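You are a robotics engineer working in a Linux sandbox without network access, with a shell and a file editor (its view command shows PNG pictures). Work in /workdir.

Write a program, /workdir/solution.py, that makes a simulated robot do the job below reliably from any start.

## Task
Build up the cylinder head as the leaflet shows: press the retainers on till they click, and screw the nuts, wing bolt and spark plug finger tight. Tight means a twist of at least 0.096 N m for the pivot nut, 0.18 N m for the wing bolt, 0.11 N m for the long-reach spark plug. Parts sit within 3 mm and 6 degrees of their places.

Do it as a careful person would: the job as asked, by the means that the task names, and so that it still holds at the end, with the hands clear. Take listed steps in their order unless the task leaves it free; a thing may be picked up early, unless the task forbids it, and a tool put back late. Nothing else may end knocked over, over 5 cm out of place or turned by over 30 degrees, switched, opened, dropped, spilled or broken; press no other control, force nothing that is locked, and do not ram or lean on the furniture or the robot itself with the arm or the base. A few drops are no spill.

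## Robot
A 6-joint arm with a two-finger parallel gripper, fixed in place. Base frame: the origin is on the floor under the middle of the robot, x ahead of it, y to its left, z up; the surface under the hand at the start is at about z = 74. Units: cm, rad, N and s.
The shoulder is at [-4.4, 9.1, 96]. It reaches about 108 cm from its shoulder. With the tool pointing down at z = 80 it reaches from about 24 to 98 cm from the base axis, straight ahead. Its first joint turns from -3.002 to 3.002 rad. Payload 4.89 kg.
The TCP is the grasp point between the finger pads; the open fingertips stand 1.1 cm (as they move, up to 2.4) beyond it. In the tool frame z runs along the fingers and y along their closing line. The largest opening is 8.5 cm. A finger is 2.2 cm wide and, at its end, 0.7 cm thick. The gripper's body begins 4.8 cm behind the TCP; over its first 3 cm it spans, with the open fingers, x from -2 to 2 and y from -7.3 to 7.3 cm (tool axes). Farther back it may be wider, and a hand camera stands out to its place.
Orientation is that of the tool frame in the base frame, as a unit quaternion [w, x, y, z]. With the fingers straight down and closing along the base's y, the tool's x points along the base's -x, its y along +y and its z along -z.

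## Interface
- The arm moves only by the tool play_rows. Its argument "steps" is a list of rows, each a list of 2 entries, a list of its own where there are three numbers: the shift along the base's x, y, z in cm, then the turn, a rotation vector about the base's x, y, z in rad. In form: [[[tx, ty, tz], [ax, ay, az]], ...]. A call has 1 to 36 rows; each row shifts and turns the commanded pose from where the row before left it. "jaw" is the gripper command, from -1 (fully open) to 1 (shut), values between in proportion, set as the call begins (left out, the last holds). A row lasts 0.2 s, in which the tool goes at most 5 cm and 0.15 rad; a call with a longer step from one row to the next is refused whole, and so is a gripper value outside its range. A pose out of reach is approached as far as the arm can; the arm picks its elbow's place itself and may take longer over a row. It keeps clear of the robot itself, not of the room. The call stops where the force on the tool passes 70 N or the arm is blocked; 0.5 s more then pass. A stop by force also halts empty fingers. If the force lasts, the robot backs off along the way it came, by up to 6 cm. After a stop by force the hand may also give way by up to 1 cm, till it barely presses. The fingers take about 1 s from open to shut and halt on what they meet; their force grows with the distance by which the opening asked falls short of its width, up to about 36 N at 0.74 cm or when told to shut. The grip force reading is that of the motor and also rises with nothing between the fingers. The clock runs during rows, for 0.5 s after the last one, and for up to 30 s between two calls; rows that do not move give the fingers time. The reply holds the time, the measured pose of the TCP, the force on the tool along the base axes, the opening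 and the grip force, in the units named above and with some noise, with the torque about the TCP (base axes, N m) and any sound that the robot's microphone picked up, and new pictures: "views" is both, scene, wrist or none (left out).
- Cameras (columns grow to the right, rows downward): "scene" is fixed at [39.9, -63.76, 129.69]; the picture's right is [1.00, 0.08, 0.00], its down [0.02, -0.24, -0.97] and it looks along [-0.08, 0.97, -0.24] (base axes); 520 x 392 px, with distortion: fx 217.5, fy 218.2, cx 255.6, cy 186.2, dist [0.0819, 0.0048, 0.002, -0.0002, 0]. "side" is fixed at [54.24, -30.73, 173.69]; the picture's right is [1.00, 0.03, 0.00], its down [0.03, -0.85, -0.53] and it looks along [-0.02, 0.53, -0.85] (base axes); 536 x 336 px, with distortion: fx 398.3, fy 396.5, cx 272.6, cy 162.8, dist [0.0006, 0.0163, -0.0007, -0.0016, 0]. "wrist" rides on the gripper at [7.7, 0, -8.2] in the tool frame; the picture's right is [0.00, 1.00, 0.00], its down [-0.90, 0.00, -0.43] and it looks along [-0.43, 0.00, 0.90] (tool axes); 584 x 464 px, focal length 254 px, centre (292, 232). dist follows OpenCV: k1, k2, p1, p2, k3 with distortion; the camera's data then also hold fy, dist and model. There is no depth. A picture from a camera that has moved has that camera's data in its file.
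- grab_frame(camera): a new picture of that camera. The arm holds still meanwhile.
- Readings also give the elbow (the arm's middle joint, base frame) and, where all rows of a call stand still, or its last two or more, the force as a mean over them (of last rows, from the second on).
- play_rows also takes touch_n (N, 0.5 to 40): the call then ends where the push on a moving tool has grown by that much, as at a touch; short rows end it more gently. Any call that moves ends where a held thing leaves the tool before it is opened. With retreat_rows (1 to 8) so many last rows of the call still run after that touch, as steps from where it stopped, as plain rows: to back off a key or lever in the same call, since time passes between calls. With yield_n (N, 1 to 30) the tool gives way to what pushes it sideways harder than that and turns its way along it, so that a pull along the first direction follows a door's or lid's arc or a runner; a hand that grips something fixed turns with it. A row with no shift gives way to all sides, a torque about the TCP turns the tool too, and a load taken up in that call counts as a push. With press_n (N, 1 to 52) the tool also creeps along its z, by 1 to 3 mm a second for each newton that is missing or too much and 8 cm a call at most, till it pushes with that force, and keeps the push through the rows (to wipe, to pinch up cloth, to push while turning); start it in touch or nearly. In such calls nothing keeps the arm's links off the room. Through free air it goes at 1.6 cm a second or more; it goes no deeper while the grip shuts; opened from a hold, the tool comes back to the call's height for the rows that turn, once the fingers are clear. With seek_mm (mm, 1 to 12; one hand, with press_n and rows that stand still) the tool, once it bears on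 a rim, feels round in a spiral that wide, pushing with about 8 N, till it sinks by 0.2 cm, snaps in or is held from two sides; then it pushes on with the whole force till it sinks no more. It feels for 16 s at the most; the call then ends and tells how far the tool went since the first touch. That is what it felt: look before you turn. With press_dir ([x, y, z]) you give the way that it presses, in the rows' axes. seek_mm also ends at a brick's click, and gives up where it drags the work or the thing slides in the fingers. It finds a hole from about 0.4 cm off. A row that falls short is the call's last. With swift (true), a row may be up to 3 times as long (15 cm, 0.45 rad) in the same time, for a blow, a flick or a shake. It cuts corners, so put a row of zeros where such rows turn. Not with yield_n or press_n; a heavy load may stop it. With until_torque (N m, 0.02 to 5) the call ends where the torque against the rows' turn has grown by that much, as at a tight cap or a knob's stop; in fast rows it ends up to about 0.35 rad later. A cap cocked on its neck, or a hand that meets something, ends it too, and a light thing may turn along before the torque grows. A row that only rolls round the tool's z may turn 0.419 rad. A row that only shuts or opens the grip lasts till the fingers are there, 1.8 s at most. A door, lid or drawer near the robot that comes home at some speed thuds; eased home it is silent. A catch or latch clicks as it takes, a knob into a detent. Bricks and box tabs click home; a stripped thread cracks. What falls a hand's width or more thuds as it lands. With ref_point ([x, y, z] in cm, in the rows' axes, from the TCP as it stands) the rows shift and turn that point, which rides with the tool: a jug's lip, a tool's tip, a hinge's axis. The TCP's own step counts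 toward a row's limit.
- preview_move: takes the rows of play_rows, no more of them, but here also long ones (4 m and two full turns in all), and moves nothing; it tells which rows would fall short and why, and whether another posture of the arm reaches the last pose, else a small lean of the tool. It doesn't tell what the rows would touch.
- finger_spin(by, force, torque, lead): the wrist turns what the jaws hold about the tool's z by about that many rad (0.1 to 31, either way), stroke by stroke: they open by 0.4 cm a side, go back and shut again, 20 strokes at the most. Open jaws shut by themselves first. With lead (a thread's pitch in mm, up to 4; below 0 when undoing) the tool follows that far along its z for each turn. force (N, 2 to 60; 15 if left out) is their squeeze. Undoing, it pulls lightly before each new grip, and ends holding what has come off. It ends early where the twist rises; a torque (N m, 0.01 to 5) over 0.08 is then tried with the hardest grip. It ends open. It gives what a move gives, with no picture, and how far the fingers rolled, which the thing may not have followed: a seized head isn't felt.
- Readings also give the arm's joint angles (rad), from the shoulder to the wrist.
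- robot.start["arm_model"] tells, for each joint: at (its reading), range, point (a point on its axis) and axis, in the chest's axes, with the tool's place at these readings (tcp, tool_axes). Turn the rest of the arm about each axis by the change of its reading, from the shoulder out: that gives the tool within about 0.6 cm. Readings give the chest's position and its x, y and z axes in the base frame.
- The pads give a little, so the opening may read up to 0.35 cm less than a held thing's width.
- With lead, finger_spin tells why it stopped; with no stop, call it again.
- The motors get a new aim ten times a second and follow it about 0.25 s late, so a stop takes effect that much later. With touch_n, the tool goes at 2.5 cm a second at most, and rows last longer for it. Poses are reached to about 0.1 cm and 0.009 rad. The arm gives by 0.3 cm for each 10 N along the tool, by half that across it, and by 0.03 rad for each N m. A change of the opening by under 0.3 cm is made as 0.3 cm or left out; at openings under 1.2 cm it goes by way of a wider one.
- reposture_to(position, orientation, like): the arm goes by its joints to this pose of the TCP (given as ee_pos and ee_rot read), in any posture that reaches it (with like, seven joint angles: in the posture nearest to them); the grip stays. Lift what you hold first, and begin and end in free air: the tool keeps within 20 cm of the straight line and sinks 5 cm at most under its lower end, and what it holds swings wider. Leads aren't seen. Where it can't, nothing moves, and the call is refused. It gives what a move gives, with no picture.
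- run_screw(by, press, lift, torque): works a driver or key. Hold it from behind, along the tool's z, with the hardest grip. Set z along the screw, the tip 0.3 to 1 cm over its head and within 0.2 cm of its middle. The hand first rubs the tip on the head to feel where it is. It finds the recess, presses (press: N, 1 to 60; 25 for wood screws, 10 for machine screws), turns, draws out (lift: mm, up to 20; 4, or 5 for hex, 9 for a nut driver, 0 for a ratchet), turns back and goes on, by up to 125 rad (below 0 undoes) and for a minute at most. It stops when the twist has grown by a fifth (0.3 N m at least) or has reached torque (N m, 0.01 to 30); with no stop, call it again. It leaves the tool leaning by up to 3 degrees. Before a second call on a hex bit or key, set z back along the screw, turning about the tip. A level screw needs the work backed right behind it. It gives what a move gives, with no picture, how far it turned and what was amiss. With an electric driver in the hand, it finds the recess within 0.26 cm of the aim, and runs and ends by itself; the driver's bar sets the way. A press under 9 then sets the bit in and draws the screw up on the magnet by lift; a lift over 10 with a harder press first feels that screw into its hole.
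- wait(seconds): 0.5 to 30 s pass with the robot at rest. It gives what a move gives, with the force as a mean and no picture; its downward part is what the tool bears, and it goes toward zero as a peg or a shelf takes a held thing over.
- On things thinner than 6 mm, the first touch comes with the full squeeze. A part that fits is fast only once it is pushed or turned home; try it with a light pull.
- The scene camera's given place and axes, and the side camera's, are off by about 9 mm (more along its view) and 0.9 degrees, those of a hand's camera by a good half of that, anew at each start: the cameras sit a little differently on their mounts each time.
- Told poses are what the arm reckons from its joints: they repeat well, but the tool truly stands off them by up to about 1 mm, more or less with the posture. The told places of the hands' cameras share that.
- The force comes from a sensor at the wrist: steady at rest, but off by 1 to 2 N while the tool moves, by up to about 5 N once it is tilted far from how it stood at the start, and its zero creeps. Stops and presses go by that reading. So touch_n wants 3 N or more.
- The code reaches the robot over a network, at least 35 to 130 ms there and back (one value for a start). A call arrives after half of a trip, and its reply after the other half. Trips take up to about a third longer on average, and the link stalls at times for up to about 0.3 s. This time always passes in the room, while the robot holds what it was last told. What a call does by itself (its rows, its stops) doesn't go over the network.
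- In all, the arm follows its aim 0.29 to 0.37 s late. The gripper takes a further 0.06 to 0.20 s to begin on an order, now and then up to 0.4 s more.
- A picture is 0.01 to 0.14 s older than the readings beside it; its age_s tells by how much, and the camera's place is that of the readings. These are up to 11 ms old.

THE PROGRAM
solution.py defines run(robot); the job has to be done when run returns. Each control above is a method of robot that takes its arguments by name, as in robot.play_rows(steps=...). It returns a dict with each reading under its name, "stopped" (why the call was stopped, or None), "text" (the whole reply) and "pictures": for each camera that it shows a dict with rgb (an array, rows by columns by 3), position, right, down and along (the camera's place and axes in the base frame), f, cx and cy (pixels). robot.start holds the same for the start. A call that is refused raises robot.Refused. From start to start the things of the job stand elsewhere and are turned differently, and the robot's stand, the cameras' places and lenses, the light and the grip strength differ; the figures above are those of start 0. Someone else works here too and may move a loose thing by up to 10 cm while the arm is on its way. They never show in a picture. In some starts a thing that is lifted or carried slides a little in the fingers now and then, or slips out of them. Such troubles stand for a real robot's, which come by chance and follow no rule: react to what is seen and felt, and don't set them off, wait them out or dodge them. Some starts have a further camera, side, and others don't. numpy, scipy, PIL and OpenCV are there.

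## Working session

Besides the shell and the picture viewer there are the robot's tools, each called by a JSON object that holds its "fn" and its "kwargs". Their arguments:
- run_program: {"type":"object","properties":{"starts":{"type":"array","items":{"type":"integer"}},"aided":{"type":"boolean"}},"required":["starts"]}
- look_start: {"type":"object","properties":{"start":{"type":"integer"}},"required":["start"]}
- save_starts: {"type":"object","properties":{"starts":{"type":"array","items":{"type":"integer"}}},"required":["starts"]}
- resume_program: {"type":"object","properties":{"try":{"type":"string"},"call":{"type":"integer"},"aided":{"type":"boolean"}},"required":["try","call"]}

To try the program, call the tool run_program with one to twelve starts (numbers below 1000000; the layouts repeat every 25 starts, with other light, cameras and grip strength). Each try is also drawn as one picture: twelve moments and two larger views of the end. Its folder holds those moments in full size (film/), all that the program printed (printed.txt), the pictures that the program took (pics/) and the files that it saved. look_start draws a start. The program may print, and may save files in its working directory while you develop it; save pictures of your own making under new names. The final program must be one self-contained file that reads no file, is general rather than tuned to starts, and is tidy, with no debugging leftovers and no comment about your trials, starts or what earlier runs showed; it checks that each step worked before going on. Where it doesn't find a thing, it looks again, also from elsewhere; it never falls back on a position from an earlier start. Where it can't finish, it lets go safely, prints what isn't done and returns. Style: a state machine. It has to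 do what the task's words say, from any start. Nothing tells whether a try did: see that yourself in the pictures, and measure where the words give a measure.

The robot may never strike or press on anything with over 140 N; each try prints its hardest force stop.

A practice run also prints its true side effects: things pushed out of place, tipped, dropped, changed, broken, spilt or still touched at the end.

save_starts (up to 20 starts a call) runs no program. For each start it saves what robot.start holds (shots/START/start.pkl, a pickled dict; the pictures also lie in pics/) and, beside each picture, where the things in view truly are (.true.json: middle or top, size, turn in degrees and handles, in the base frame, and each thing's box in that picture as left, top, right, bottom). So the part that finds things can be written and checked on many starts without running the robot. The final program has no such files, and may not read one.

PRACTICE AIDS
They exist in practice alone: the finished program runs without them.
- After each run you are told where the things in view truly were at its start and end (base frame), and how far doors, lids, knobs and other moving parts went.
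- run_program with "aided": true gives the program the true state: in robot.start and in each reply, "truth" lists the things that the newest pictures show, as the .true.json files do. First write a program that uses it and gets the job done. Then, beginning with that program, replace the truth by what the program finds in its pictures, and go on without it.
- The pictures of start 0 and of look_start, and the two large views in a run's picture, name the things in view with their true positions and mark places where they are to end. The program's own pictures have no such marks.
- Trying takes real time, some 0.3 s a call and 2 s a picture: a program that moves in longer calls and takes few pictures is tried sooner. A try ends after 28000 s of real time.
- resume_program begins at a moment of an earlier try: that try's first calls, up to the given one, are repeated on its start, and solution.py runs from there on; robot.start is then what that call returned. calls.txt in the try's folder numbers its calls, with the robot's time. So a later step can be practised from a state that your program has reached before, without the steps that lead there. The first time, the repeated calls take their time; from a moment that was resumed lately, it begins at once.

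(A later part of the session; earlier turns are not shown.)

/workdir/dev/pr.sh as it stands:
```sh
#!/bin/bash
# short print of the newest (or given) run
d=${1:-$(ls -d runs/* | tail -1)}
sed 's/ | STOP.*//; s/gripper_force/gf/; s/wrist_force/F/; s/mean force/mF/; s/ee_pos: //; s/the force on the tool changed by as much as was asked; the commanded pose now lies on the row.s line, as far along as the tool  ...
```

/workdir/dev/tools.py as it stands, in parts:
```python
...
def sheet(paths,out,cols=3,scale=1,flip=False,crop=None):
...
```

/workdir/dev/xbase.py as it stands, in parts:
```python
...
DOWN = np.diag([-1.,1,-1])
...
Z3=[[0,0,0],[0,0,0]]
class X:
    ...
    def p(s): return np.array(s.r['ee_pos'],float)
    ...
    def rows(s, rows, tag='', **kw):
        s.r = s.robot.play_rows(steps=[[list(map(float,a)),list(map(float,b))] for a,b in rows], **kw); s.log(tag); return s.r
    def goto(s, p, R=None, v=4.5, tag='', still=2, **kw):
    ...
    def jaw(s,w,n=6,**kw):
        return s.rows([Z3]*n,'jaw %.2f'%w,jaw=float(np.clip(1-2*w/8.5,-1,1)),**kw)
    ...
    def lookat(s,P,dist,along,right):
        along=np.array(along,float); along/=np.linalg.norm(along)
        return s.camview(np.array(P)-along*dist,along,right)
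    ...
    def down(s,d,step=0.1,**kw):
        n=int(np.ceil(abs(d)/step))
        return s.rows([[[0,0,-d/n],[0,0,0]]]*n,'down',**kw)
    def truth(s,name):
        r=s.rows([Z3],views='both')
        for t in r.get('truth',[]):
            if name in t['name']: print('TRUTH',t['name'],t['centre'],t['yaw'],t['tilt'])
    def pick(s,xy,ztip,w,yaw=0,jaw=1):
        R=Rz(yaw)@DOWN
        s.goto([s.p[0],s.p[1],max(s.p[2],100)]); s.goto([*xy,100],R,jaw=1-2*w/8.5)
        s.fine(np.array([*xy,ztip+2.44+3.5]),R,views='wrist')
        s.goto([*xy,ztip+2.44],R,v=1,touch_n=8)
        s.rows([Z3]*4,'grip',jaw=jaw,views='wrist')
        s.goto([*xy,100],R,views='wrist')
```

```bash
cd /workdir; dev/pr.sh | sed 's/| T: [^|]*//' | cut -c1-170 | head -76;  python3 -c "
import sys; sys.path.insert(0,'dev')
from tools import *
P=sorted(glob.glob('runs/007_start1/pics/*wrist.png'))
print(len(P))
sheet([P[i] for i in (1,2,3,4,5,7,-9,-8,-7,-6,-5,-2)],'/tmp/a.png',4,1.8,crop=(172,180,412,420))
"
```

```text
 t: 1.3 | [48.4, -23.02, 108.82] | F: [0.0, -0.1, -0.2] | mF: [0.09, -0.14, 0.03] | w: 8.52 | gf: 0.0
 t: 3.3 | [59.66, -33.08, 99.97] | F: [-0.2, 0.4, 0.6] | mF: [0.37, -0.14, 0.42] | w: 3.6 | gf: 0.0
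 t: 5.5 | [59.54, -33.1, 80.82] | F: [-0.2, -0.3, 0.3] | mF: [0.36, -0.48, 0.07] | w: 3.6 | gf: 0.1
fine t: 6.8 | [59.56, -33.16, 80.88] | F: [0.1, 0.0, 0.2] | mF: [-0.21, 0.06, 0.12] | w: 3.6 | gf: 0.0
fine t: 8.2 | [59.63, -33.02, 80.89] | F: [-0.2, 0.1, 0.6] | mF: [-0.28, 0.11, 0.49] | w: 3.6 | gf: 0.0
fine t: 9.5 | [59.69, -33.09, 80.79] | F: [-0.3, 0.3, 0.8] | mF: [-0.22, 0.24, 0.99] | w: 3.6 | gf: 0.0
 t: 10.5 | [59.68, -33.09, 80.79] | F: [-0.3, 0.3, 1.0] | mF: [-0.26, 0.35, 1.01] | w: 3.6 | gf: 0.1
 t: 13.0 | [59.56, -33.08, 77.35] | F: [-0.3, 0.2, 1.0] | mF: [-0.09, 0.19, 0.86] | w: 3.6 | gf: 0.0
grip t: 15.2 | [59.57, -33.09, 77.37] | F: [-0.4, -0.4, 0.8] | mF: [-0.31, -0.09, 0.8] | w: 2.27 | gf: 37.6
 t: 17.6 | [59.59, -33.11, 99.99] | F: [0.1, -0.3, 0.2] | mF: [-0.03, 0.16, 0.65] | w: 2.27 | gf: 37.5
 t: 19.7 | [73.66, -17.31, 99.98] | F: [-1.3, 0.5, -0.1] | mF: [-0.46, 0.62, 0.11] | w: 2.27 | gf: 37.9
 t: 21.3 | [73.62, -17.34, 91.23] | F: [0.0, -0.2, 0.9] | mF: [0.41, -0.36, 0.2] | w: 2.27 | gf: 38.4
fine t: 22.6 | [73.62, -17.35, 91.24] | F: [0.2, -0.3, 0.9] | mF: [0.12, -0.28, 0.88] | w: 2.27 | gf: 37.5
fine t: 24.0 | [73.74, -17.29, 91.24] | F: [0.0, 0.2, 0.1] | mF: [-0.15, 0.08, 0.15] | w: 2.27 | gf: 37.6
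fine t: 25.3 | [73.62, -17.33, 91.25] | F: [0.4, 0.0, 0.4] | mF: [0.49, -0.12, 0.27] | w: 2.27 | gf: 37.4
 t: 26.3 | [73.62, -17.33, 91.25] | F: [0.4, 0.0, 0.1] | mF: [0.45, -0.13, 0.25] | w: 2.27 | gf: 37.9
down t: 32.7 | [73.58, -17.37, 87.35] | F: [-0.5, 0.2, 0.9] | w: 2.27 | gf: 38.3 | stopped in row 29: TOUCH
jaw 3.00 t: 34.9 | [73.58, -17.37, 87.36] | F: [-0.5, 0.2, 0.6] | mF: [-0.55, 0.15, 0.64] | w: 2.96 | gf: 0.0
 t: 36.5 | [73.61, -17.38, 93.4] | F: [0.0, -0.4, 0.0] | mF: [-0.26, -0.11, 0.07] | w: 2.96 | gf: 0.1
 t: 37.4 | [73.62, -17.38, 93.39] | F: [-0.1, -0.4, -0.1] | mF: [-0.05, -0.41, -0.11] | w: 2.96 | gf: 0.1
TRUTH green valve spring [73.7, -17.4, 85.2] -157.0 0
TRUTH green valve spring [60.5, -45.9, 75.2] 30.0 0
TRUTH spring retainer [50.5, -29.9, 74.5] -67.0 0
TRUTH spring retainer [87.3, -45.1, 74.5] 55.0 0
 t: 39.0 | [73.61, -17.31, 99.95] | F: [-0.4, 0.7, -0.1] | mF: [-0.68, 0.57, 0.33] | w: 2.96 | gf: 0.1
 t: 41.5 | [60.49, -45.9, 100.02] | F: [-0.1, 0.7, 0.6] | mF: [-0.27, 0.38, 0.75] | w: 3.56 | gf: 0.1
 t: 43.7 | [60.47, -45.92, 80.86] | F: [-0.1, 0.8, 0.5] | mF: [0.08, 0.18, 0.13] | w: 3.56 | gf: 0.1
fine t: 45.1 | [60.47, -45.92, 80.87] | F: [-0.1, 1.0, 0.7] | mF: [-0.09, 0.81, 0.57] | w: 3.56 | gf: 0.0
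fine t: 46.4 | [60.54, -45.88, 80.78] | F: [-0.2, 0.5, 1.4] | mF: [-0.31, 0.3, 1.18] | w: 3.56 | gf: 0.0
fine t: 47.8 | [60.55, -45.89, 80.86] | F: [0.0, -0.1, 0.4] | mF: [0.15, 0.08, 0.7] | w: 3.56 | gf: 0.0
 t: 48.7 | [60.55, -45.89, 80.87] | F: [0.3, -0.2, 0.5] | mF: [0.15, 0.04, 0.44] | w: 3.56 | gf: 0.0
 t: 51.3 | [60.45, -45.91, 77.36] | F: [0.4, -0.1, 0.8] | mF: [0.49, -0.13, 0.77] | w: 3.56 | gf: 0.1
grip t: 53.5 | [60.46, -45.91, 77.36] | F: [0.6, -0.1, 1.0] | mF: [0.54, -0.16, 0.9] | w: 2.24 | gf: 37.8
 t: 55.8 | [60.53, -45.84, 99.93] | F: [0.4, -0.5, -0.9] | mF: [0.21, 0.06, -0.25] | w: 2.24 | gf: 37.2
 t: 58.2 | [73.64, -22.55, 99.98] | F: [-0.1, -0.7, -0.5] | mF: [0.16, -0.03, 0.08] | w: 2.24 | gf: 38.2
 t: 59.8 | [73.69, -22.56, 91.26] | F: [0.8, 0.4, 0.4] | mF: [0.8, 0.06, 0.1] | w: 2.24 | gf: 37.7
fine t: 61.1 | [73.65, -22.47, 91.27] | F: [1.0, 0.5, 0.0] | mF: [0.71, 0.6, 0.18] | w: 2.24 | gf: 37.7
fine t: 62.5 | [73.69, -22.53, 91.2] | F: [0.3, -0.2, 0.2] | mF: [0.29, 0.09, 0.33] | w: 2.24 | gf: 38.0
fine t: 63.8 | [73.59, -22.57, 91.29] | F: [0.0, -0.1, 0.7] | mF: [0.21, -0.04, 0.74] | w: 2.24 | gf: 38.0
 t: 64.8 | [73.59, -22.57, 91.29] | F: [0.2, -0.1, 0.8] | mF: [0.2, -0.03, 0.69] | w: 2.24 | gf: 37.5
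down t: 71.3 | [73.59, -22.6, 87.37] | F: [0.4, 0.8, 0.9] | w: 2.24 | gf: 38.0 | stopped in row 29: TOUCH
jaw 3.00 t: 73.5 | [73.59, -22.6, 87.37] | F: [0.2, 0.9, 1.0] | mF: [0.27, 0.8, 0.96] | w: 3.04 | gf: 0.1
 t: 75.0 | [73.6, -22.61, 93.39] | F: [-0.2, -0.2, 0.1] | mF: [-0.08, 0.18, 0.44] | w: 3.04 | gf: 0.1
 t: 76.0 | [73.6, -22.61, 93.38] | F: [-0.1, 0.0, 0.3] | mF: [-0.17, -0.14, 0.14] | w: 3.04 | gf: 0.0
TRUTH green valve spring [73.7, -17.4, 85.2] -157.0 0
TRUTH green valve spring [73.6, -22.6, 85.2] 31.0 0
TRUTH spring retainer [50.5, -29.9, 74.5] -67.0 0
TRUTH spring retainer [87.3, -45.1, 74.5] 55.0 0
 t: 77.6 | [73.57, -22.56, 99.95] | F: [0.1, -0.2, 0.0] | mF: [-0.17, 0.11, 0.47] | w: 3.04 | gf: 0.1
 t: 80.0 | [50.55, -29.86, 100.03] | F: [0.5, 0.5, 0.3] | mF: [-0.24, 0.24, 0.34] | w: 3.64 | gf: 0.0
 t: 82.1 | [50.52, -29.93, 80.17] | F: [-0.6, 0.6, 0.8] | mF: [0.1, 0.05, 0.34] | w: 3.64 | gf: 0.1
fine t: 83.5 | [50.52, -29.92, 80.18] | F: [-0.6, 0.4, 0.9] | mF: [-0.41, 0.47, 0.85] | w: 3.64 | gf: 0.0
fine t: 84.8 | [50.48, -29.84, 80.17] | F: [-0.6, 0.3, 0.3] | mF: [-0.61, 0.13, 0.32] | w: 3.64 | gf: 0.0
fine t: 86.2 | [50.54, -29.93, 80.17] | F: [0.1, 0.7, 0.1] | mF: [0.05, 0.67, 0.02] | w: 3.64 | gf: 0.0
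 t: 87.1 | [50.54, -29.93, 80.17] | F: [-0.2, 0.9, 0.0] | mF: [0.03, 0.7, 0.07] | w: 3.64 | gf: 0.0
 t: 89.7 | [50.43, -29.89, 76.77] | F: [-0.7, 0.6, 2.0] | mF: [-0.69, 0.47, 1.6] | w: 3.64 | gf: 0.0
grip t: 91.9 | [50.43, -29.89, 76.78] | F: [-1.0, 0.6, 2.0] | mF: [-0.89, 0.52, 2.01] | w: 2.31 | gf: 38.1
 t: 94.2 | [50.54, -29.85, 99.98] | F: [-0.1, 0.7, -0.2] | mF: [-0.31, 0.85, 0.27] | w: 2.31 | gf: 38.1
 t: 96.6 | [73.62, -17.27, 99.93] | F: [-0.1, 0.0, 0.5] | mF: [0.7, 0.6, 0.65] | w: 2.31 | gf: 37.7
 t: 98.3 | [73.68, -17.42, 90.66] | F: [-0.2, -0.5, 0.1] | mF: [0.35, -0.57, -0.1] | w: 2.31 | gf: 37.3
fine t: 99.7 | [73.62, -17.34, 90.55] | F: [-0.3, -0.4, 0.6] | mF: [-0.32, -0.2, 0.52] | w: 2.31 | gf: 37.6
fine t: 101.1 | [73.62, -17.32, 90.64] | F: [0.0, -0.6, 0.4] | mF: [0.0, -0.47, 0.43] | w: 2.31 | gf: 37.9
fine t: 102.4 | [73.6, -17.31, 90.52] | F: [0.8, 0.2, 0.2] | mF: [0.59, 0.16, 0.28] | w: 2.31 | gf: 37.8
 t: 103.4 | [73.6, -17.31, 90.52] | F: [0.5, 0.1, 0.3] | mF: [0.69, 0.22, 0.31] | w: 2.31 | gf: 37.6
down t: 104.5 | [73.64, -17.34, 90.43] | F: [1.0, -0.2, 0.2] | w: 2.31 | gf: 37.8
down t: 105.7 | [73.63, -17.33, 90.32] | F: [0.8, 0.0, 0.4] | w: 2.31 | gf: 37.6
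down t: 106.8 | [73.63, -17.31, 90.25] | F: [0.4, 0.1, 1.3] | w: 2.31 | gf: 38.3
down t: 108.0 | [73.61, -17.31, 90.22] | F: [-0.1, 0.1, 2.8] | w: 2.31 | gf: 37.1
down t: 109.2 | [73.62, -17.31, 90.21] | F: [-2.4, -0.8, 5.8] | w: 2.31 | gf: 37.4
down t: 110.3 | [73.63, -17.31, 90.2] | F: [-2.9, -0.6, 7.7] | w: 2.31 | gf: 37.7
down t: 111.5 | [73.6, -17.34, 89.77] | F: [-1.5, -1.5, 1.8] | w: 2.27 | gf: 37.6
down t: 112.6 | [73.56, -17.35, 89.69] | F: [-3.5, -1.8, 3.4] | w: 2.27 | gf: 37.3
down t: 113.8 | [73.57, -17.3, 89.51] | F: [-3.3, -1.7, 2.0] | w: 2.27 | gf: 37.5
down t: 114.9 | [73.57, -17.35, 89.38] | F: [-3.2, -2.1, 1.9] | w: 2.27 | gf: 37.7
down t: 116.1 | [73.55, -17.31, 89.29] | F: [-3.2, -1.6, 2.8] | w: 2.27 | gf: 37.8
down t: 117.2 | [73.54, -17.36, 89.19] | F: [-2.8, -1.8, 3.5] | w: 2.27 | gf: 37.9
25
```

View /tmp/a.png

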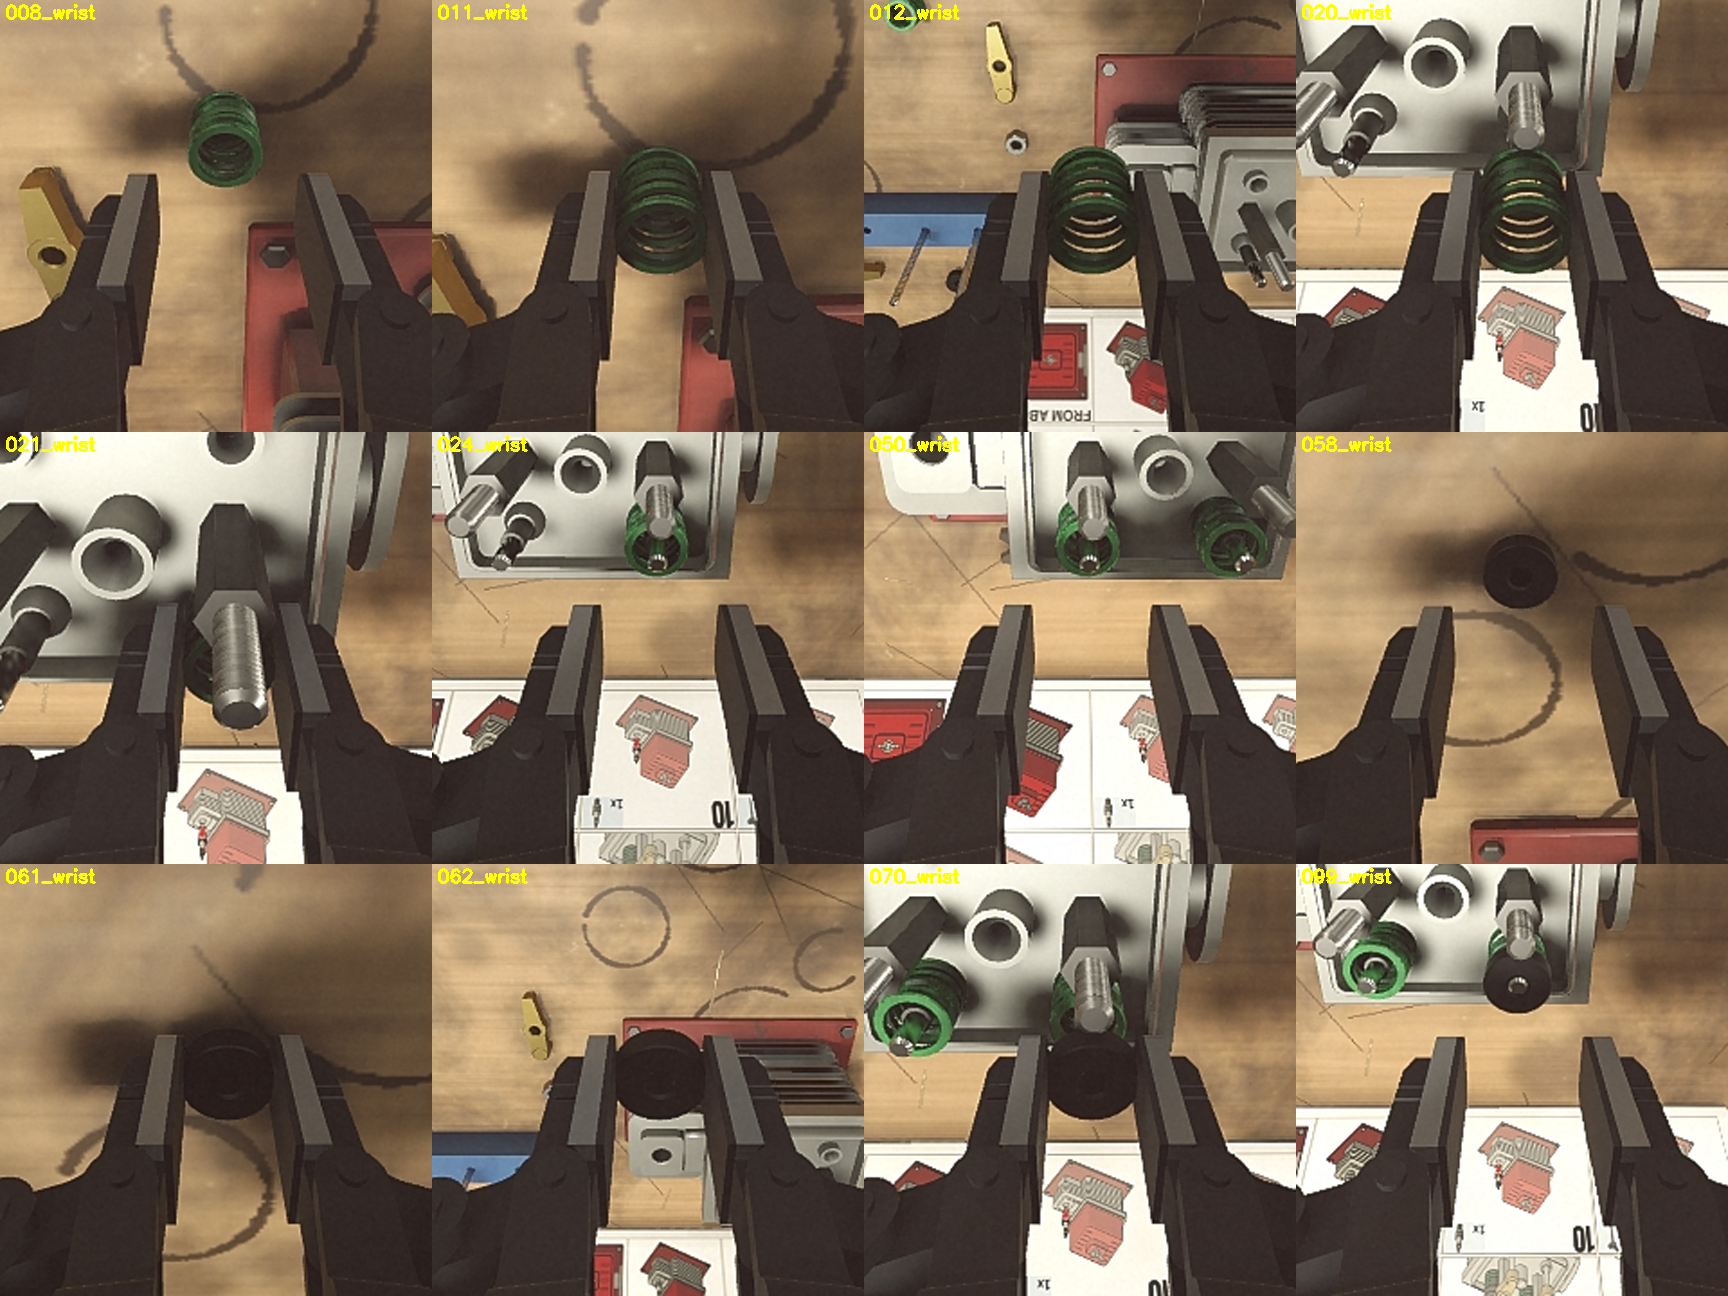

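```bash
cd /workdir; cat > dev/x4.py <<'EOF'
def run(robot):
    x=X(robot)
    H=np.array([71.1,-19.93,74])
    def press(sy):
        T=H+[2.55,2.6*sy,0]
        x.jaw(1.1)
        x.goto(T+[0,0,13.9+2.44],DOWN)
        x.down(1.0,0.05,touch_n=4)
        for i in range(12):
            x.down(0.2,0.1)
            if x.r['wrist_force'][2]>50 or 'click' in x.r['text']: break
        x.down(0.2,0.1)
        x.goto(x.p+[0,0,6],views='wrist')
        x.truth('ret')
    press(1)
    x.goto([75,-45,105])
    x.pick((87.3,-45.1),74.25,3.6,yaw=0)
    T=H+[2.55,-2.6,0]
    x.goto([T[0],T[1],100],DOWN)
    x.goto(T+[0,0,13.9+0.25+2.44],DOWN,views='wrist')
    x.down(2.0,0.06,touch_n=8)
    x.truth('ret')
    x.jaw(3.0,views='wrist')
    x.goto(x.p+[0,0,3],views='wrist')
    press(-1)
    for xy,sy in (((79,-42),1),((79,-46.5),-1)):
        x.pick(xy,82.7,2.0)
        T=H+[-2.4,2.6*sy,0]
        x.goto([T[0],T[1],100],DOWN)
        x.goto(T+[0,0,10.9+8.7+2.44],DOWN,views='wrist')
        x.down(3.0,0.1,touch_n=5,views='wrist')
        x.down(7.0,0.2,touch_n=5,views='wrist')
        x.jaw(1.6)
        x.goto(x.p+[0,0,6],views='wrist')
        x.truth('rod')
EOF
cat dev/xbase.py dev/x4.py > solution.py
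```

```text
(no output)
```

{"fn": "resume_program", "kwargs": {"try": "007_start1", "call": 82, "aided": true}}

```text
start 1: the program ran to its end; ended at 282 s after 85 calls; force stops 0; side effects: none; picture: runs/008_start1/film.png
truly, at the start (base frame, cm): green valve spring middle [59.6, -33.1, 75.2], turned -158.0 degrees; push rod middle [79.0, -42.0, 79.2], turned -90.0 degrees; rocker arm middle [64.6, -39.4, 74.7], turned 96.0 degrees; green valve spring middle [60.5, -45.9, 75.2], turned 30.0 degrees; push rod middle [79.0, -46.5, 79.2], turned -90.0 degrees; rocker arm middle [86.0, -55.3, 74.7], turned 4.0 degrees; cork cover gasket middle [64.0, 1.0, 75.5], turned -90.0 degrees; red rocker cover middle [81.6, 6.3, 78.0], turned 118.0 degrees; spring retainer middle [50.5, -29.9, 74.5], turned -67.0 degrees; pivot nut middle [62.0, -57.6, 74.6], turned 73.0 degrees; spring retainer middle [87.3, -45.1, 74.5], turned 55.0 degrees; pivot nut middle [71.6, -38.6, 74.6], turned 125.0 degrees; wing bolt middle [79.8, -23.0, 74.7], turned -6.0 degrees; long-reach spark plug middle [78.6, -62.1, 75.0], turned -106.0 degrees
truly, at the end (base frame, cm): green valve spring middle [73.7, -17.4, 85.2], turned -157.0 degrees; push rod middle [50.6, -17.3, 74.3], turned -89.0 degrees; rocker arm middle [64.6, -39.4, 74.7], turned 96.0 degrees; green valve spring middle [73.6, -22.6, 85.2], turned 31.0 degrees; push rod middle [68.6, -22.6, 82.7], turned -90.0 degrees; rocker arm middle [86.0, -55.3, 74.7], turned 4.0 degrees; cork cover gasket middle [64.0, 1.0, 75.5], turned -90.0 degrees; red rocker cover middle [81.6, 6.3, 78.0], turned 118.0 degrees; spring retainer middle [73.6, -17.4, 86.7], turned -71.0 degrees; pivot nut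 middle [62.0, -57.6, 74.6], turned 73.0 degrees; spring retainer middle [73.6, -22.6, 86.7], turned 81.0 degrees; pivot nut middle [71.6, -38.6, 74.6], turned 125.0 degrees; wing bolt middle [79.8, -23.0, 74.7], turned -6.0 degrees; long-reach spark plug middle [78.6, -62.1, 75.0], turned -106.0 degrees; cylinder head leaflet middle [100.9, -22.0, 87.3], turned -90.0 degrees
 wrist_force: [0.2, -0.4, 1.4] | mean force: [0.2, -0.43, 1.38] | torque: [0.04, 0.01, 0.0] | width: 2.0 | gripper_force: 0.0 | STOP None
 t: 254.4 | ee_pos: [79.0, -46.53, 88.64] | wrist_force: [0.2, -0.4, 1.4] | mean force: [0.2, -0.45, 1.39] | torque: [0.04, 0.01, 0.0] | width: 2.0 | gripper_force: 0.0 | STOP None
 t: 257.0 | ee_pos: [78.96, -46.54, 85.14] | wrist_force: [0.5, -0.3, 1.4] | mean force: [0.6, -0.17, 1.26] | torque: [0.03, 0.04, 0.01] | width: 2.0 | gripper_force: 0.2 | STOP None
grip t: 258.9 | ee_pos: [78.96, -46.54, 85.14] | wrist_force: [0.6, -0.3, 1.5] | mean force: [0.58, -0.18, 1.44] | torque: [0.05, 0.07, 0.02] | width: 0.6 | gripper_force: 35.4 | STOP None
 t: 260.9 | ee_pos: [78.96, -46.42, 99.95] | wrist_force: [0.8, -0.2, 0.4] | mean force: [0.41, 0.16, 0.96] | torque: [0.03, 0.08, 0.0] | width: 0.6 | gripper_force: 35.7 | STOP None
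 t: 263.2 | ee_pos: [68.77, -22.57, 100.0] | wrist_force: [-0.3, 0.1, 0.1] | mean force: [-0.34, 0.46, -0.14] | torque: [-0.02, -0.09, 0.0] | width: 0.6 | gripper_force: 35.6 | STOP None
 t: 264.6 | ee_pos: [68.68, -22.55, 96.04] | wrist_force: [-0.3, -0.1, 0.9] | mean force: [0.39, -0.21, 0.5] | torque: [0.02, -0.06, 0.0] | width: 0.6 | gripper_force: 36.3 | STOP None
down t: 271.4 | ee_pos: [68.63, -22.56, 93.07] | wrist_force: [0.0, 1.1, 0.8] | torque: [-0.16, -0.02, 0.01] | width: 0.6 | gripper_force: 36.2 | STOP None
down t: 277.1 | ee_pos: [68.64, -22.55, 88.61] | wrist_force: [0.3, 0.0, 2.1] | torque: [0.0, 0.0, 0.0] | width: 0.6 | gripper_force: 36.1 | stopped in row 25: the force on the tool changed by as much as was asked; the commanded pose now lies on the row's line, as far along as the tool got | STOP stopped in row 25: the force on the tool changed by as much as was asked; the commanded pose now lies on the row's line, as far along as the tool got
jaw 1.60 t: 279.2 | ee_pos: [68.64, -22.55, 88.61] | wrist_force: [0.2, -0.1, 1.7] | mean force: [0.23, -0.01, 1.77] | torque: [0.01, 0.0, 0.0] | width: 1.6 | gripper_force: 0.1 | STOP None
 t: 280.8 | ee_pos: [68.64, -22.56, 94.64] | wrist_force: [0.0, -0.2, 0.9] | mean force: [-0.18, -0.06, 1.27] | torque: [0.02, -0.02, -0.01] | width: 1.6 | gripper_force: 0.2 | STOP None
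 t: 281.7 | ee_pos: [68.64, -22.56, 94.63] | wrist_force: [-0.1, -0.4, 1.1] | mean force: [-0.05, -0.24, 1.08] | torque: [0.06, -0.03, 0.0] | width: 1.6 | gripper_force: 0.1 | STOP None
TRUTH push rod [50.6, -17.3, 74.3] -89.0 90
TRUTH push rod [68.6, -22.6, 82.7] -90.0 0
```

```bash
cd /workdir; dev/pr.sh | sed 's/| T: [^|]*//; s/| mF[^|]*//' | grep -v '^fine' | cut -c1-200 | head -66;  python3 -c "
import sys; sys.path.insert(0,'dev')
from tools import *
P=sorted(glob.glob('runs/008_start1/pics/*wrist.png'))
print(len(P))
sheet(P[-18:-6],'/tmp/a.png',4,1.5,crop=(152,120,432,420))
"
```

```text
jaw 1.10 t: 137.9 | [73.69, -17.29, 93.92] | F: [0.3, -0.6, -0.4] | w: 1.08 | gf: 0.1
 t: 139.3 | [73.65, -17.32, 90.33] | F: [0.2, -0.6, 1.4] | w: 1.08 | gf: 0.2
down t: 142.7 | [73.65, -17.31, 89.92] | F: [-0.1, -0.1, 1.9] | w: 1.08 | gf: 0.1 | stopped in row 14: TOUCH
down t: 143.8 | [73.66, -17.32, 89.91] | F: [-0.5, 0.1, 4.8] | w: 1.12 | gf: 0.9
down t: 145.0 | [73.68, -17.34, 89.91] | F: [-1.3, 0.4, 12.0] | w: 1.12 | gf: 0.2
down t: 146.1 | [73.69, -17.37, 89.93] | F: [-2.8, 0.6, 18.3] | w: 1.12 | gf: 0.6
down t: 147.3 | [73.66, -17.37, 89.64] | F: [-2.0, 1.1, 12.3] | w: 1.08 | gf: 0.1 | heard: snap
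down t: 148.4 | [73.65, -17.36, 89.64] | F: [-2.9, 1.3, 15.6] | w: 1.08 | gf: 0.4
down t: 149.6 | [73.65, -17.36, 89.64] | F: [-3.9, 2.0, 19.5] | w: 1.12 | gf: 0.9
down t: 150.8 | [73.65, -17.37, 89.64] | F: [-4.5, 2.0, 23.8] | w: 1.12 | gf: 0.5
down t: 151.9 | [73.65, -17.37, 89.64] | F: [-5.5, 2.4, 27.9] | w: 1.12 | gf: 0.5
down t: 153.1 | [73.65, -17.38, 89.64] | F: [-6.1, 2.7, 32.0] | w: 1.12 | gf: 1.0
down t: 154.2 | [73.65, -17.38, 89.64] | F: [-7.0, 3.2, 35.9] | w: 1.16 | gf: 1.6
down t: 155.4 | [73.65, -17.39, 89.64] | F: [-7.7, 3.4, 40.2] | w: 1.16 | gf: 2.1
down t: 156.5 | [73.65, -17.39, 89.64] | F: [-8.5, 3.7, 43.9] | w: 1.16 | gf: 2.0
down t: 157.7 | [73.65, -17.4, 89.64] | F: [-9.3, 4.1, 47.9] | w: 1.16 | gf: 3.0
 t: 159.2 | [73.62, -17.34, 93.3] | F: [0.0, 0.5, 0.1] | w: 1.08 | gf: 0.0
 t: 160.2 | [73.62, -17.35, 93.3] | F: [0.1, 0.4, 0.1] | w: 1.08 | gf: 0.1
TRUTH spring retainer [73.6, -17.4, 86.7] -71.0 0
TRUTH spring retainer [87.3, -45.1, 74.5] 55.0 0
 t: 162.9 | [74.96, -45.04, 104.95] | F: [-0.2, 0.5, 0.1] | w: 1.08 | gf: 0.1
 t: 164.3 | [74.97, -45.03, 104.96] | F: [-0.2, 0.4, 0.4] | w: 1.08 | gf: 0.1
 t: 165.5 | [80.09, -44.93, 102.87] | F: [0.3, -0.1, 1.1] | w: 3.6 | gf: 0.1 | out of reach, approached as far as the arm can: row 2 (row 2: joint 3 at its end (1 is at the shoulder); short by 3.4 cm 
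 t: 167.6 | [86.44, -45.04, 82.05] | F: [1.1, -0.3, 1.1] | w: 3.6 | gf: 0.0 | out of reach, approached as far as the arm can: row 6 (row 6: joint 3 at its end (1 is at the shoulder); short by 2.0 cm a
 t: 171.4 | [86.79, -44.95, 80.69] | F: [0.3, 0.0, 0.6] | w: 3.6 | gf: 0.0
 t: 174.4 | [87.11, -44.91, 76.71] | F: [0.3, 0.3, 0.6] | w: 3.6 | gf: 0.1
grip t: 176.7 | [87.11, -44.91, 76.72] | F: [0.1, 0.3, 0.9] | w: 2.41 | gf: 37.4
 t: 177.7 | [87.11, -44.91, 76.72] | F: [0.6, 0.4, 0.5] | w: 2.41 | gf: 37.9 | out of reach, approached as far as the arm can: row 1 (row 1: joint 3 at its end (1 is at the shoulder); short by 3.9 cm 
 t: 180.6 | [73.67, -22.54, 99.91] | F: [0.5, 0.4, 0.5] | w: 2.41 | gf: 38.1
 t: 182.3 | [73.59, -22.6, 90.59] | F: [0.3, 0.0, 0.6] | w: 2.41 | gf: 38.1
down t: 185.9 | [73.57, -22.59, 90.21] | F: [-0.2, 0.9, 1.5] | w: 2.41 | gf: 37.8 | stopped in row 15: TOUCH
 t: 186.8 | [73.62, -22.56, 90.25] | F: [-1.3, 0.0, 1.9] | w: 2.41 | gf: 38.0
TRUTH spring retainer [73.6, -17.4, 86.7] -71.0 0
TRUTH spring retainer [73.8, -22.6, 88.1] 56.0 1
jaw 3.00 t: 189.0 | [73.62, -22.56, 90.24] | F: [0.3, 0.0, 1.1] | w: 2.96 | gf: 0.1
 t: 190.4 | [73.6, -22.56, 93.19] | F: [0.7, -0.2, -0.3] | w: 3.0 | gf: 0.0
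jaw 1.10 t: 192.8 | [73.6, -22.56, 93.19] | F: [0.8, -0.2, -0.2] | w: 1.08 | gf: 0.1
 t: 194.1 | [73.67, -22.53, 90.35] | F: [0.0, 0.2, 1.3] | w: 1.08 | gf: 0.1
down t: 198.5 | [73.65, -22.5, 89.77] | F: [0.4, 0.4, 1.4] | w: 1.08 | gf: 0.1 | stopped in row 19: TOUCH
down t: 199.6 | [73.66, -22.51, 89.76] | F: [0.0, 0.4, 5.0] | w: 1.08 | gf: 0.1
down t: 200.8 | [73.68, -22.52, 89.75] | F: [-0.5, 0.7, 8.9] | w: 1.08 | gf: 0.1
down t: 201.9 | [73.7, -22.53, 89.75] | F: [-1.2, 1.3, 12.8] | w: 1.08 | gf: 0.0
down t: 203.1 | [73.71, -22.54, 89.76] | F: [-2.6, 2.1, 17.0] | w: 1.08 | gf: 0.0
down t: 204.3 | [73.71, -22.54, 89.76] | F: [-3.7, 2.4, 21.0] | w: 1.08 | gf: 0.7
down t: 205.4 | [73.71, -22.54, 89.75] | F: [-4.5, 2.8, 24.8] | w: 1.12 | gf: 0.7
down t: 206.6 | [73.7, -22.53, 89.64] | F: [-5.5, 3.0, 27.7] | w: 1.12 | gf: 1.1 | heard: snap
down t: 207.7 | [73.7, -22.53, 89.64] | F: [-5.9, 3.2, 31.4] | w: 1.12 | gf: 0.6
down t: 208.9 | [73.7, -22.53, 89.64] | F: [-6.6, 3.6, 35.1] | w: 1.12 | gf: 1.0
down t: 210.0 | [73.7, -22.54, 89.64] | F: [-7.7, 3.9, 39.3] | w: 1.12 | gf: 1.8
down t: 211.2 | [73.7, -22.55, 89.64] | F: [-8.2, 4.1, 43.3] | w: 1.12 | gf: 2.1
down t: 212.3 | [73.71, -22.55, 89.64] | F: [-9.3, 4.9, 47.7] | w: 1.16 | gf: 2.9
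down t: 213.5 | [73.71, -22.56, 89.64] | F: [-9.7, 5.1, 51.3] | w: 1.16 | gf: 2.9
 t: 215.2 | [73.69, -22.55, 93.15] | F: [0.0, 0.2, 0.6] | w: 1.08 | gf: 0.2
 t: 216.2 | [73.69, -22.55, 93.13] | F: [0.1, 0.1, 0.6] | w: 1.08 | gf: 0.1
TRUTH spring retainer [73.6, -17.4, 86.7] -71.0 0
TRUTH spring retainer [73.6, -22.6, 86.7] 81.0 0
 t: 217.7 | [73.68, -22.55, 100.01] | F: [-0.6, -0.1, 0.2] | w: 1.08 | gf: 0.1
 t: 219.9 | [78.93, -41.98, 100.01] | F: [-0.1, 0.4, 1.2] | w: 2.0 | gf: 0.0
 t: 221.7 | [79.03, -42.01, 88.63] | F: [-0.4, 0.5, 1.7] | w: 2.0 | gf: 0.0
 t: 224.0 | [79.02, -42.0, 88.64] | F: [-0.3, 0.4, 1.6] | w: 2.0 | gf: 0.0
 t: 226.5 | [79.03, -41.99, 85.18] | F: [0.6, -0.2, 1.1] | w: 2.0 | gf: 0.1
grip t: 228.7 | [79.03, -41.99, 85.19] | F: [0.0, -0.4, 1.0] | w: 0.6 | gf: 35.6
 t: 230.7 | [78.94, -41.97, 99.96] | F: [-0.6, 0.1, 0.4] | w: 0.6 | gf: 35.9
 t: 233.0 | [68.69, -17.3, 99.98] | F: [0.4, -1.1, 0.1] | w: 0.6 | gf: 35.9
 t: 234.4 | [68.71, -17.31, 96.04] | F: [0.1, 0.0, 0.9] | w: 0.6 | gf: 36.1
down t: 237.7 | [68.73, -17.37, 95.17] | F: [0.2, -0.2, 1.3] | w: 0.6 | gf: 36.3 | stopped in row 14: TOUCH
28
```

View /tmp/a.png

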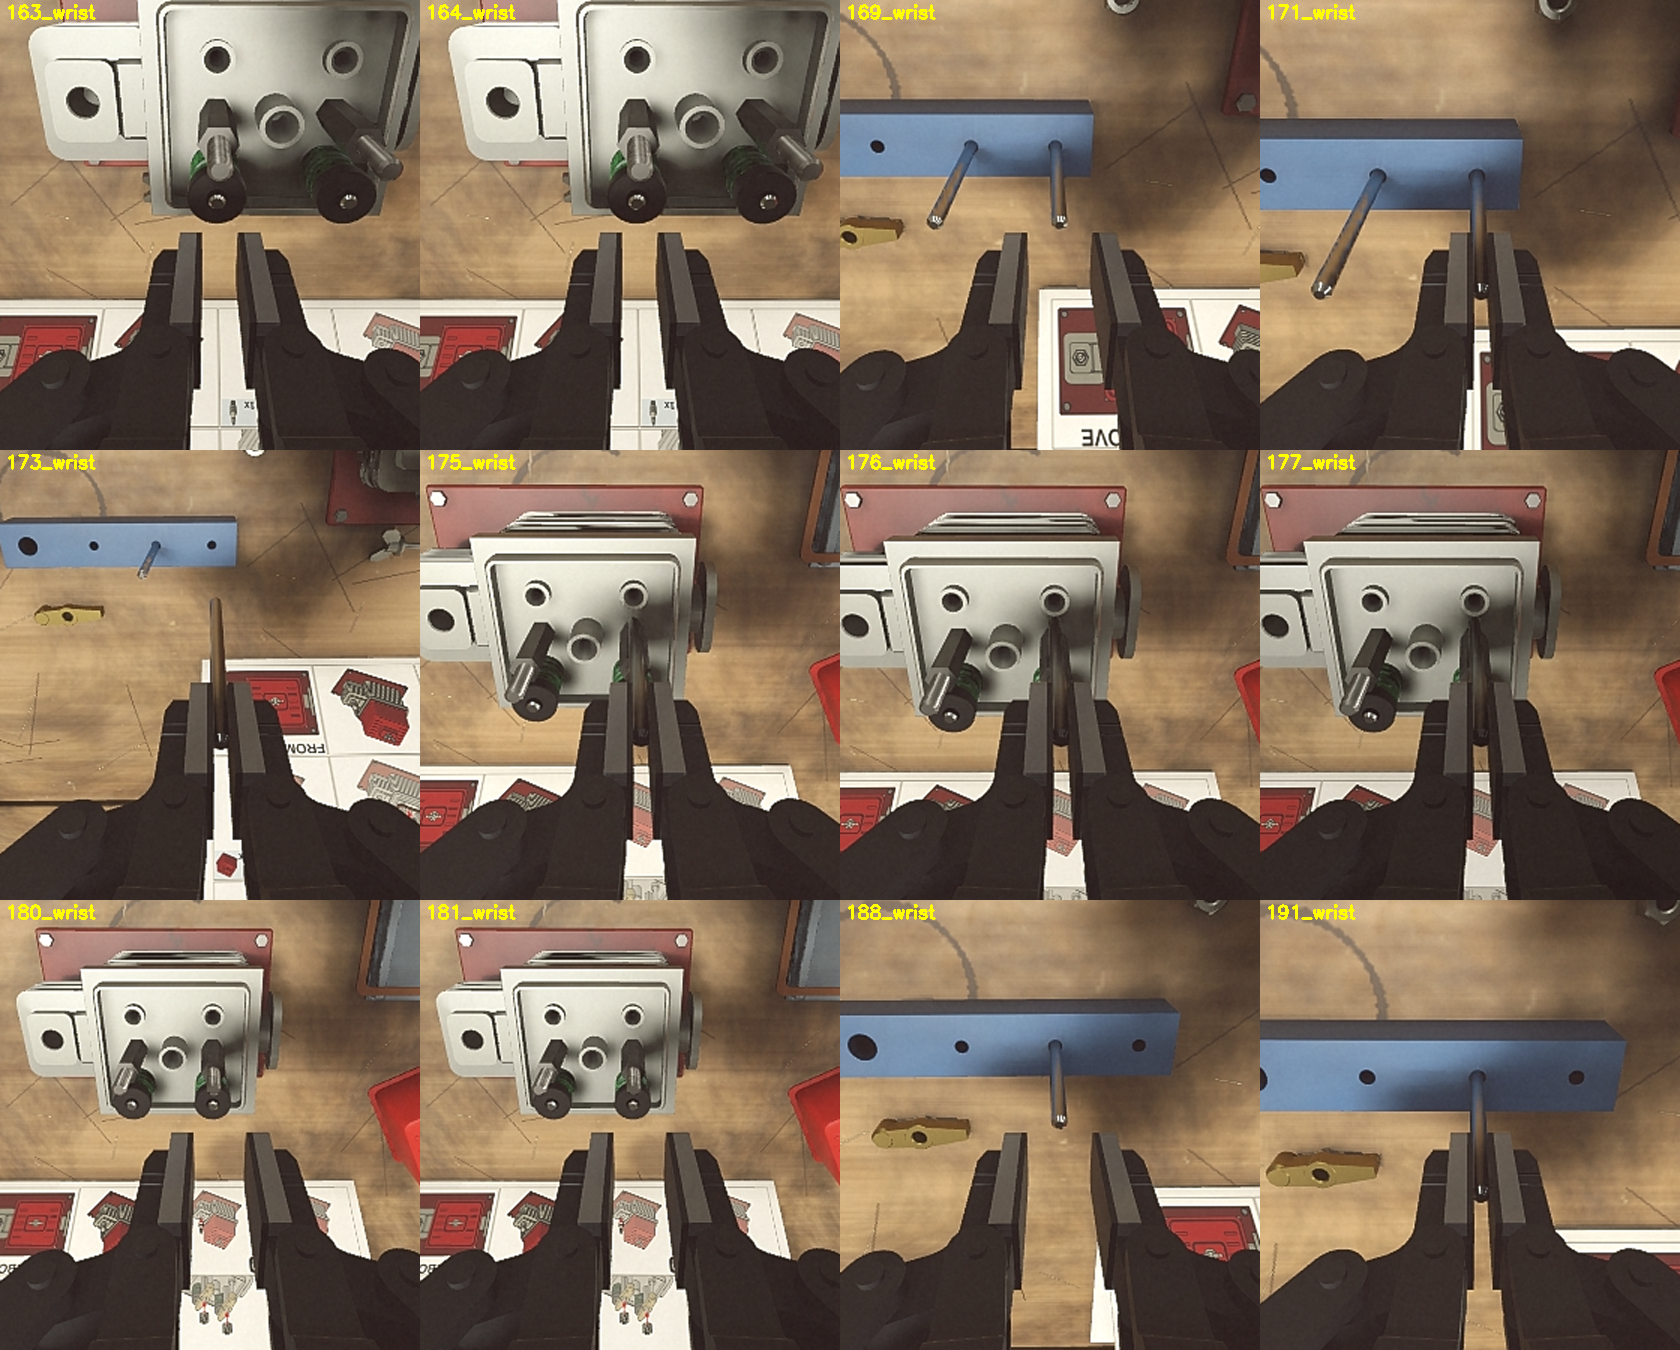

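```bash
cd /workdir; grep -n " 237.7\| 234.4" runs/008_start1/calls.txt
cat > dev/x5.py <<'EOF'
def run(robot):
    x=X(robot)
    H=np.array([71.1,-19.93,74])
    x.rows([Z3]*4,'seek',press_n=5,seek_mm=3,views='wrist')
    x.down(7.0,0.2,touch_n=5,views='wrist')
    if x.p[2]>89: return
    x.jaw(1.6)
    x.goto(x.p+[0,0,6],views='wrist')
    for xy,sy in (((79,-46.5),-1),):
        x.pick(xy,82.7,2.0)
        T=H+[-2.4,2.6*sy,0]
        x.goto([T[0],T[1],100],DOWN)
        x.goto(T+[0,0,10.9+8.7+2.44],DOWN,views='wrist')
        x.down(3.0,0.1,touch_n=5,views='wrist')
        if x.r['stopped']: x.rows([Z3]*4,'seek',press_n=5,seek_mm=3,views='wrist')
        x.down(7.0,0.2,touch_n=5,views='wrist')
        x.jaw(1.6)
        x.goto(x.p+[0,0,6],views='wrist')
        x.truth('rod')
    x.goto([64,-36,100])
    for al in ([0,0,-1],[0.5,0,-1],[1,0,-1]):
        x.lookat([64.6,-39.4,75],16,al,[0,1,0])
    x.lookat([64.6,-39.4,75],16,[0,-1,-1],[1,0,0])
    x.lookat([71.6,-38.6,75],16,[0.4,0,-1],[0,1,0])
    x.pick((64.6,-39.4),74.3,3.2,yaw=np.radians(6))
EOF
cat dev/xbase.py dev/x5.py > solution.py
```

```text
145:145 234.4 s play_rows
146:146 237.7 s play_rows
```

{"fn": "resume_program", "kwargs": {"try": "008_start1", "call": 146, "aided": true}}

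```text
start 1: the program ran to its end; ended at 257 s after 2 calls; force stops 0; side effects: head rod0 is still touched; picture: runs/009_start1/film.png
truly, at the start (base frame, cm): green valve spring middle [59.6, -33.1, 75.2], turned -158.0 degrees; push rod middle [79.0, -42.0, 79.2], turned -90.0 degrees; rocker arm middle [64.6, -39.4, 74.7], turned 96.0 degrees; green valve spring middle [60.5, -45.9, 75.2], turned 30.0 degrees; push rod middle [79.0, -46.5, 79.2], turned -90.0 degrees; rocker arm middle [86.0, -55.3, 74.7], turned 4.0 degrees; cork cover gasket middle [64.0, 1.0, 75.5], turned -90.0 degrees; red rocker cover middle [81.6, 6.3, 78.0], turned 118.0 degrees; spring retainer middle [50.5, -29.9, 74.5], turned -67.0 degrees; pivot nut middle [62.0, -57.6, 74.6], turned 73.0 degrees; spring retainer middle [87.3, -45.1, 74.5], turned 55.0 degrees; pivot nut middle [71.6, -38.6, 74.6], turned 125.0 degrees; wing bolt middle [79.8, -23.0, 74.7], turned -6.0 degrees; long-reach spark plug middle [78.6, -62.1, 75.0], turned -106.0 degrees
truly, at the end (base frame, cm): green valve spring middle [73.7, -17.4, 85.2], turned -157.0 degrees; push rod middle [69.4, -17.3, 89.2], turned -100.0 degrees; rocker arm middle [64.6, -39.4, 74.7], turned 96.0 degrees; green valve spring middle [73.6, -22.6, 85.2], turned 31.0 degrees; push rod middle [79.0, -46.5, 79.2], turned -90.0 degrees; rocker arm middle [86.0, -55.3, 74.7], turned 4.0 degrees; cork cover gasket middle [64.0, 1.0, 75.5], turned -90.0 degrees; red rocker cover middle [81.6, 6.3, 78.0], turned 118.0 degrees; spring retainer middle [73.6, -17.4, 86.7], turned -71.0 degrees; pivot nut middle [62.0, -57.6, 74.6], turned 73.0 degrees; spring retainer middle [73.6, -22.6, 86.7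], turned 81.0 degrees; pivot nut middle [71.6, -38.6, 74.6], turned 125.0 degrees; wing bolt middle [79.8, -23.0, 74.7], turned -6.0 degrees; long-reach spark plug middle [78.6, -62.1, 75.0], turned -106.0 degrees; cylinder head leaflet middle [100.9, -22.0, 87.3], turned -90.0 degrees
seek t: 255.2 | ee_pos: [68.95, -17.22, 95.13] | wrist_force: [-2.0, -0.6, 7.8] | mean force: [-0.33, 0.11, 5.59] | torque: [-0.08, 0.11, -0.02] | width: 0.6 | gripper_force: 35.8 | the tool went since the first touch: [0.24, 0.12, -0.05] | STOP None
down t: 256.5 | ee_pos: [68.95, -17.24, 95.13] | wrist_force: [0.1, -0.4, 0.8] | torque: [-0.01, -0.04, 0.0] | width: 0.6 | gripper_force: 36.3 | stopped in row 3: the force on the tool changed by as much as was asked; the commanded pose now lies on the row's line, as far along as the tool got | STOP stopped in row 3: the force on the tool changed by as much as was asked; the commanded pose now lies on the row's line, as far along as the tool got
```

```bash
cd /workdir; dev/pr.sh | sed 's/| T: [^|]*//; s/| mF[^|]*//' | grep -v '^fine' | cut -c1-300 | head -66;  python3 -c "
import sys; sys.path.insert(0,'dev')
from tools import *
P=sorted(glob.glob(sorted(glob.glob('runs/*'))[-1]+'/pics/*wrist.png'))
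print(len(P))
sheet(P[-8:],'/tmp/a.png',4,1.8,crop=(172,140,412,400))
"
```

```text
seek t: 255.2 | [68.95, -17.22, 95.13] | F: [-2.0, -0.6, 7.8] | w: 0.6 | gf: 35.8 | the tool went since the first touch: [0.24, 0.12, -0.05]
down t: 256.5 | [68.95, -17.24, 95.13] | F: [0.1, -0.4, 0.8] | w: 0.6 | gf: 36.3 | stopped in row 3: TOUCH
3
```

View /tmp/a.png

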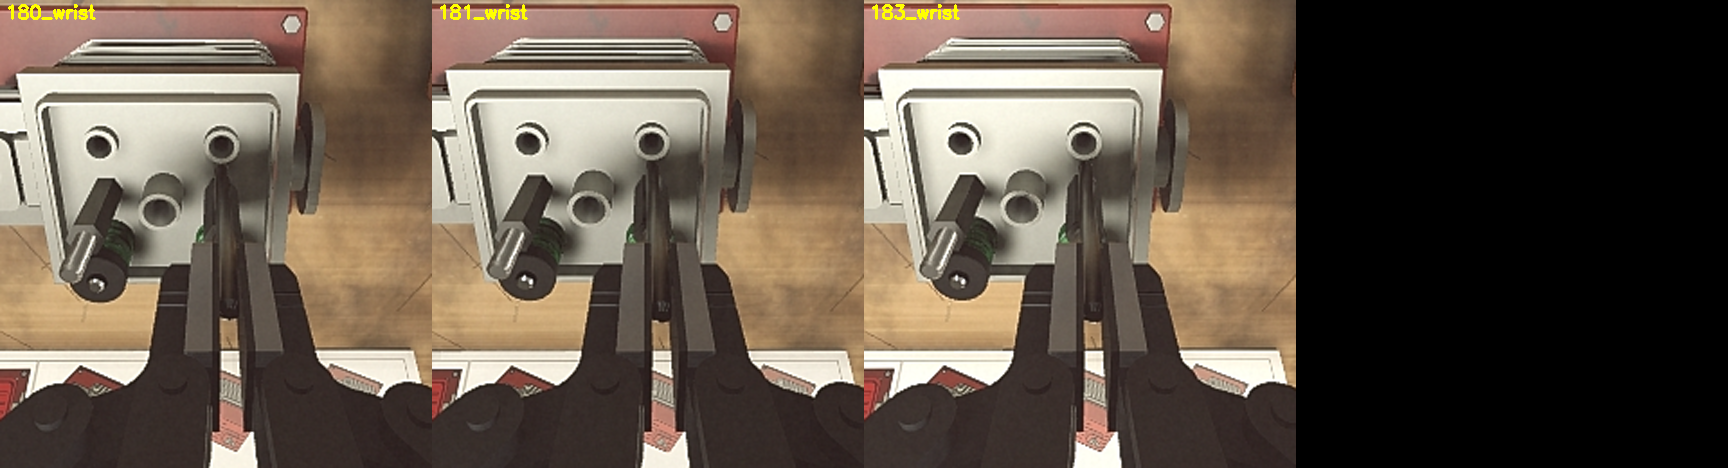

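```bash
cd /workdir; grep -n " 228.7" runs/008_start1/calls.txt; cat > dev/x5.py <<'EOF'
def run(robot):
    x=X(robot)
    H=np.array([71.1,-19.93,74])
    for xy,sy in (((79,-42),1),((79,-46.5),-1),):
        if sy<0:
            x.goto([*xy,96],DOWN); x.goto([*xy,88],DOWN); x.goto([*xy,85.15],DOWN,v=0.5); x.jaw(0)
        x.truth('rod')
        x.down(-3.6,0.3)
        x.truth('rod')
        x.down(-11,3)
        T=H+[-2.4,2.6*sy,0]
        x.goto([T[0],T[1],100],DOWN)
        x.goto(T+[0,0,10.9+8.7+2.44],DOWN,views='wrist')
        x.truth('rod')
        x.down(3.0,0.1,touch_n=5,views='wrist')
        if x.r['stopped']: x.rows([Z3]*4,'seek',press_n=5,seek_mm=3,views='wrist')
        x.down(7.0,0.2,touch_n=5,views='wrist')
        if x.p[2]>89: return
        x.jaw(1.6)
        x.goto(x.p+[0,0,6],views='wrist')
        x.truth('rod')
    x.goto([64,-36,100])
    for al in ([0,0,-1],[0.5,0,-1],[1,0,-1]):
        x.lookat([64.6,-39.4,75],16,al,[0,1,0])
    x.lookat([64.6,-39.4,75],16,[-0.2,-1,-1],[1,0,0])
    x.lookat([71.6,-38.6,75],17,[0.6,0,-1],[0,1,0])
    x.pick((64.6,-39.4),74.3,3.2,yaw=np.radians(6))
    x.truth('rocker')
EOF
cat dev/xbase.py dev/x5.py > solution.py
```

```text
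142:142 228.7 s play_rows
```

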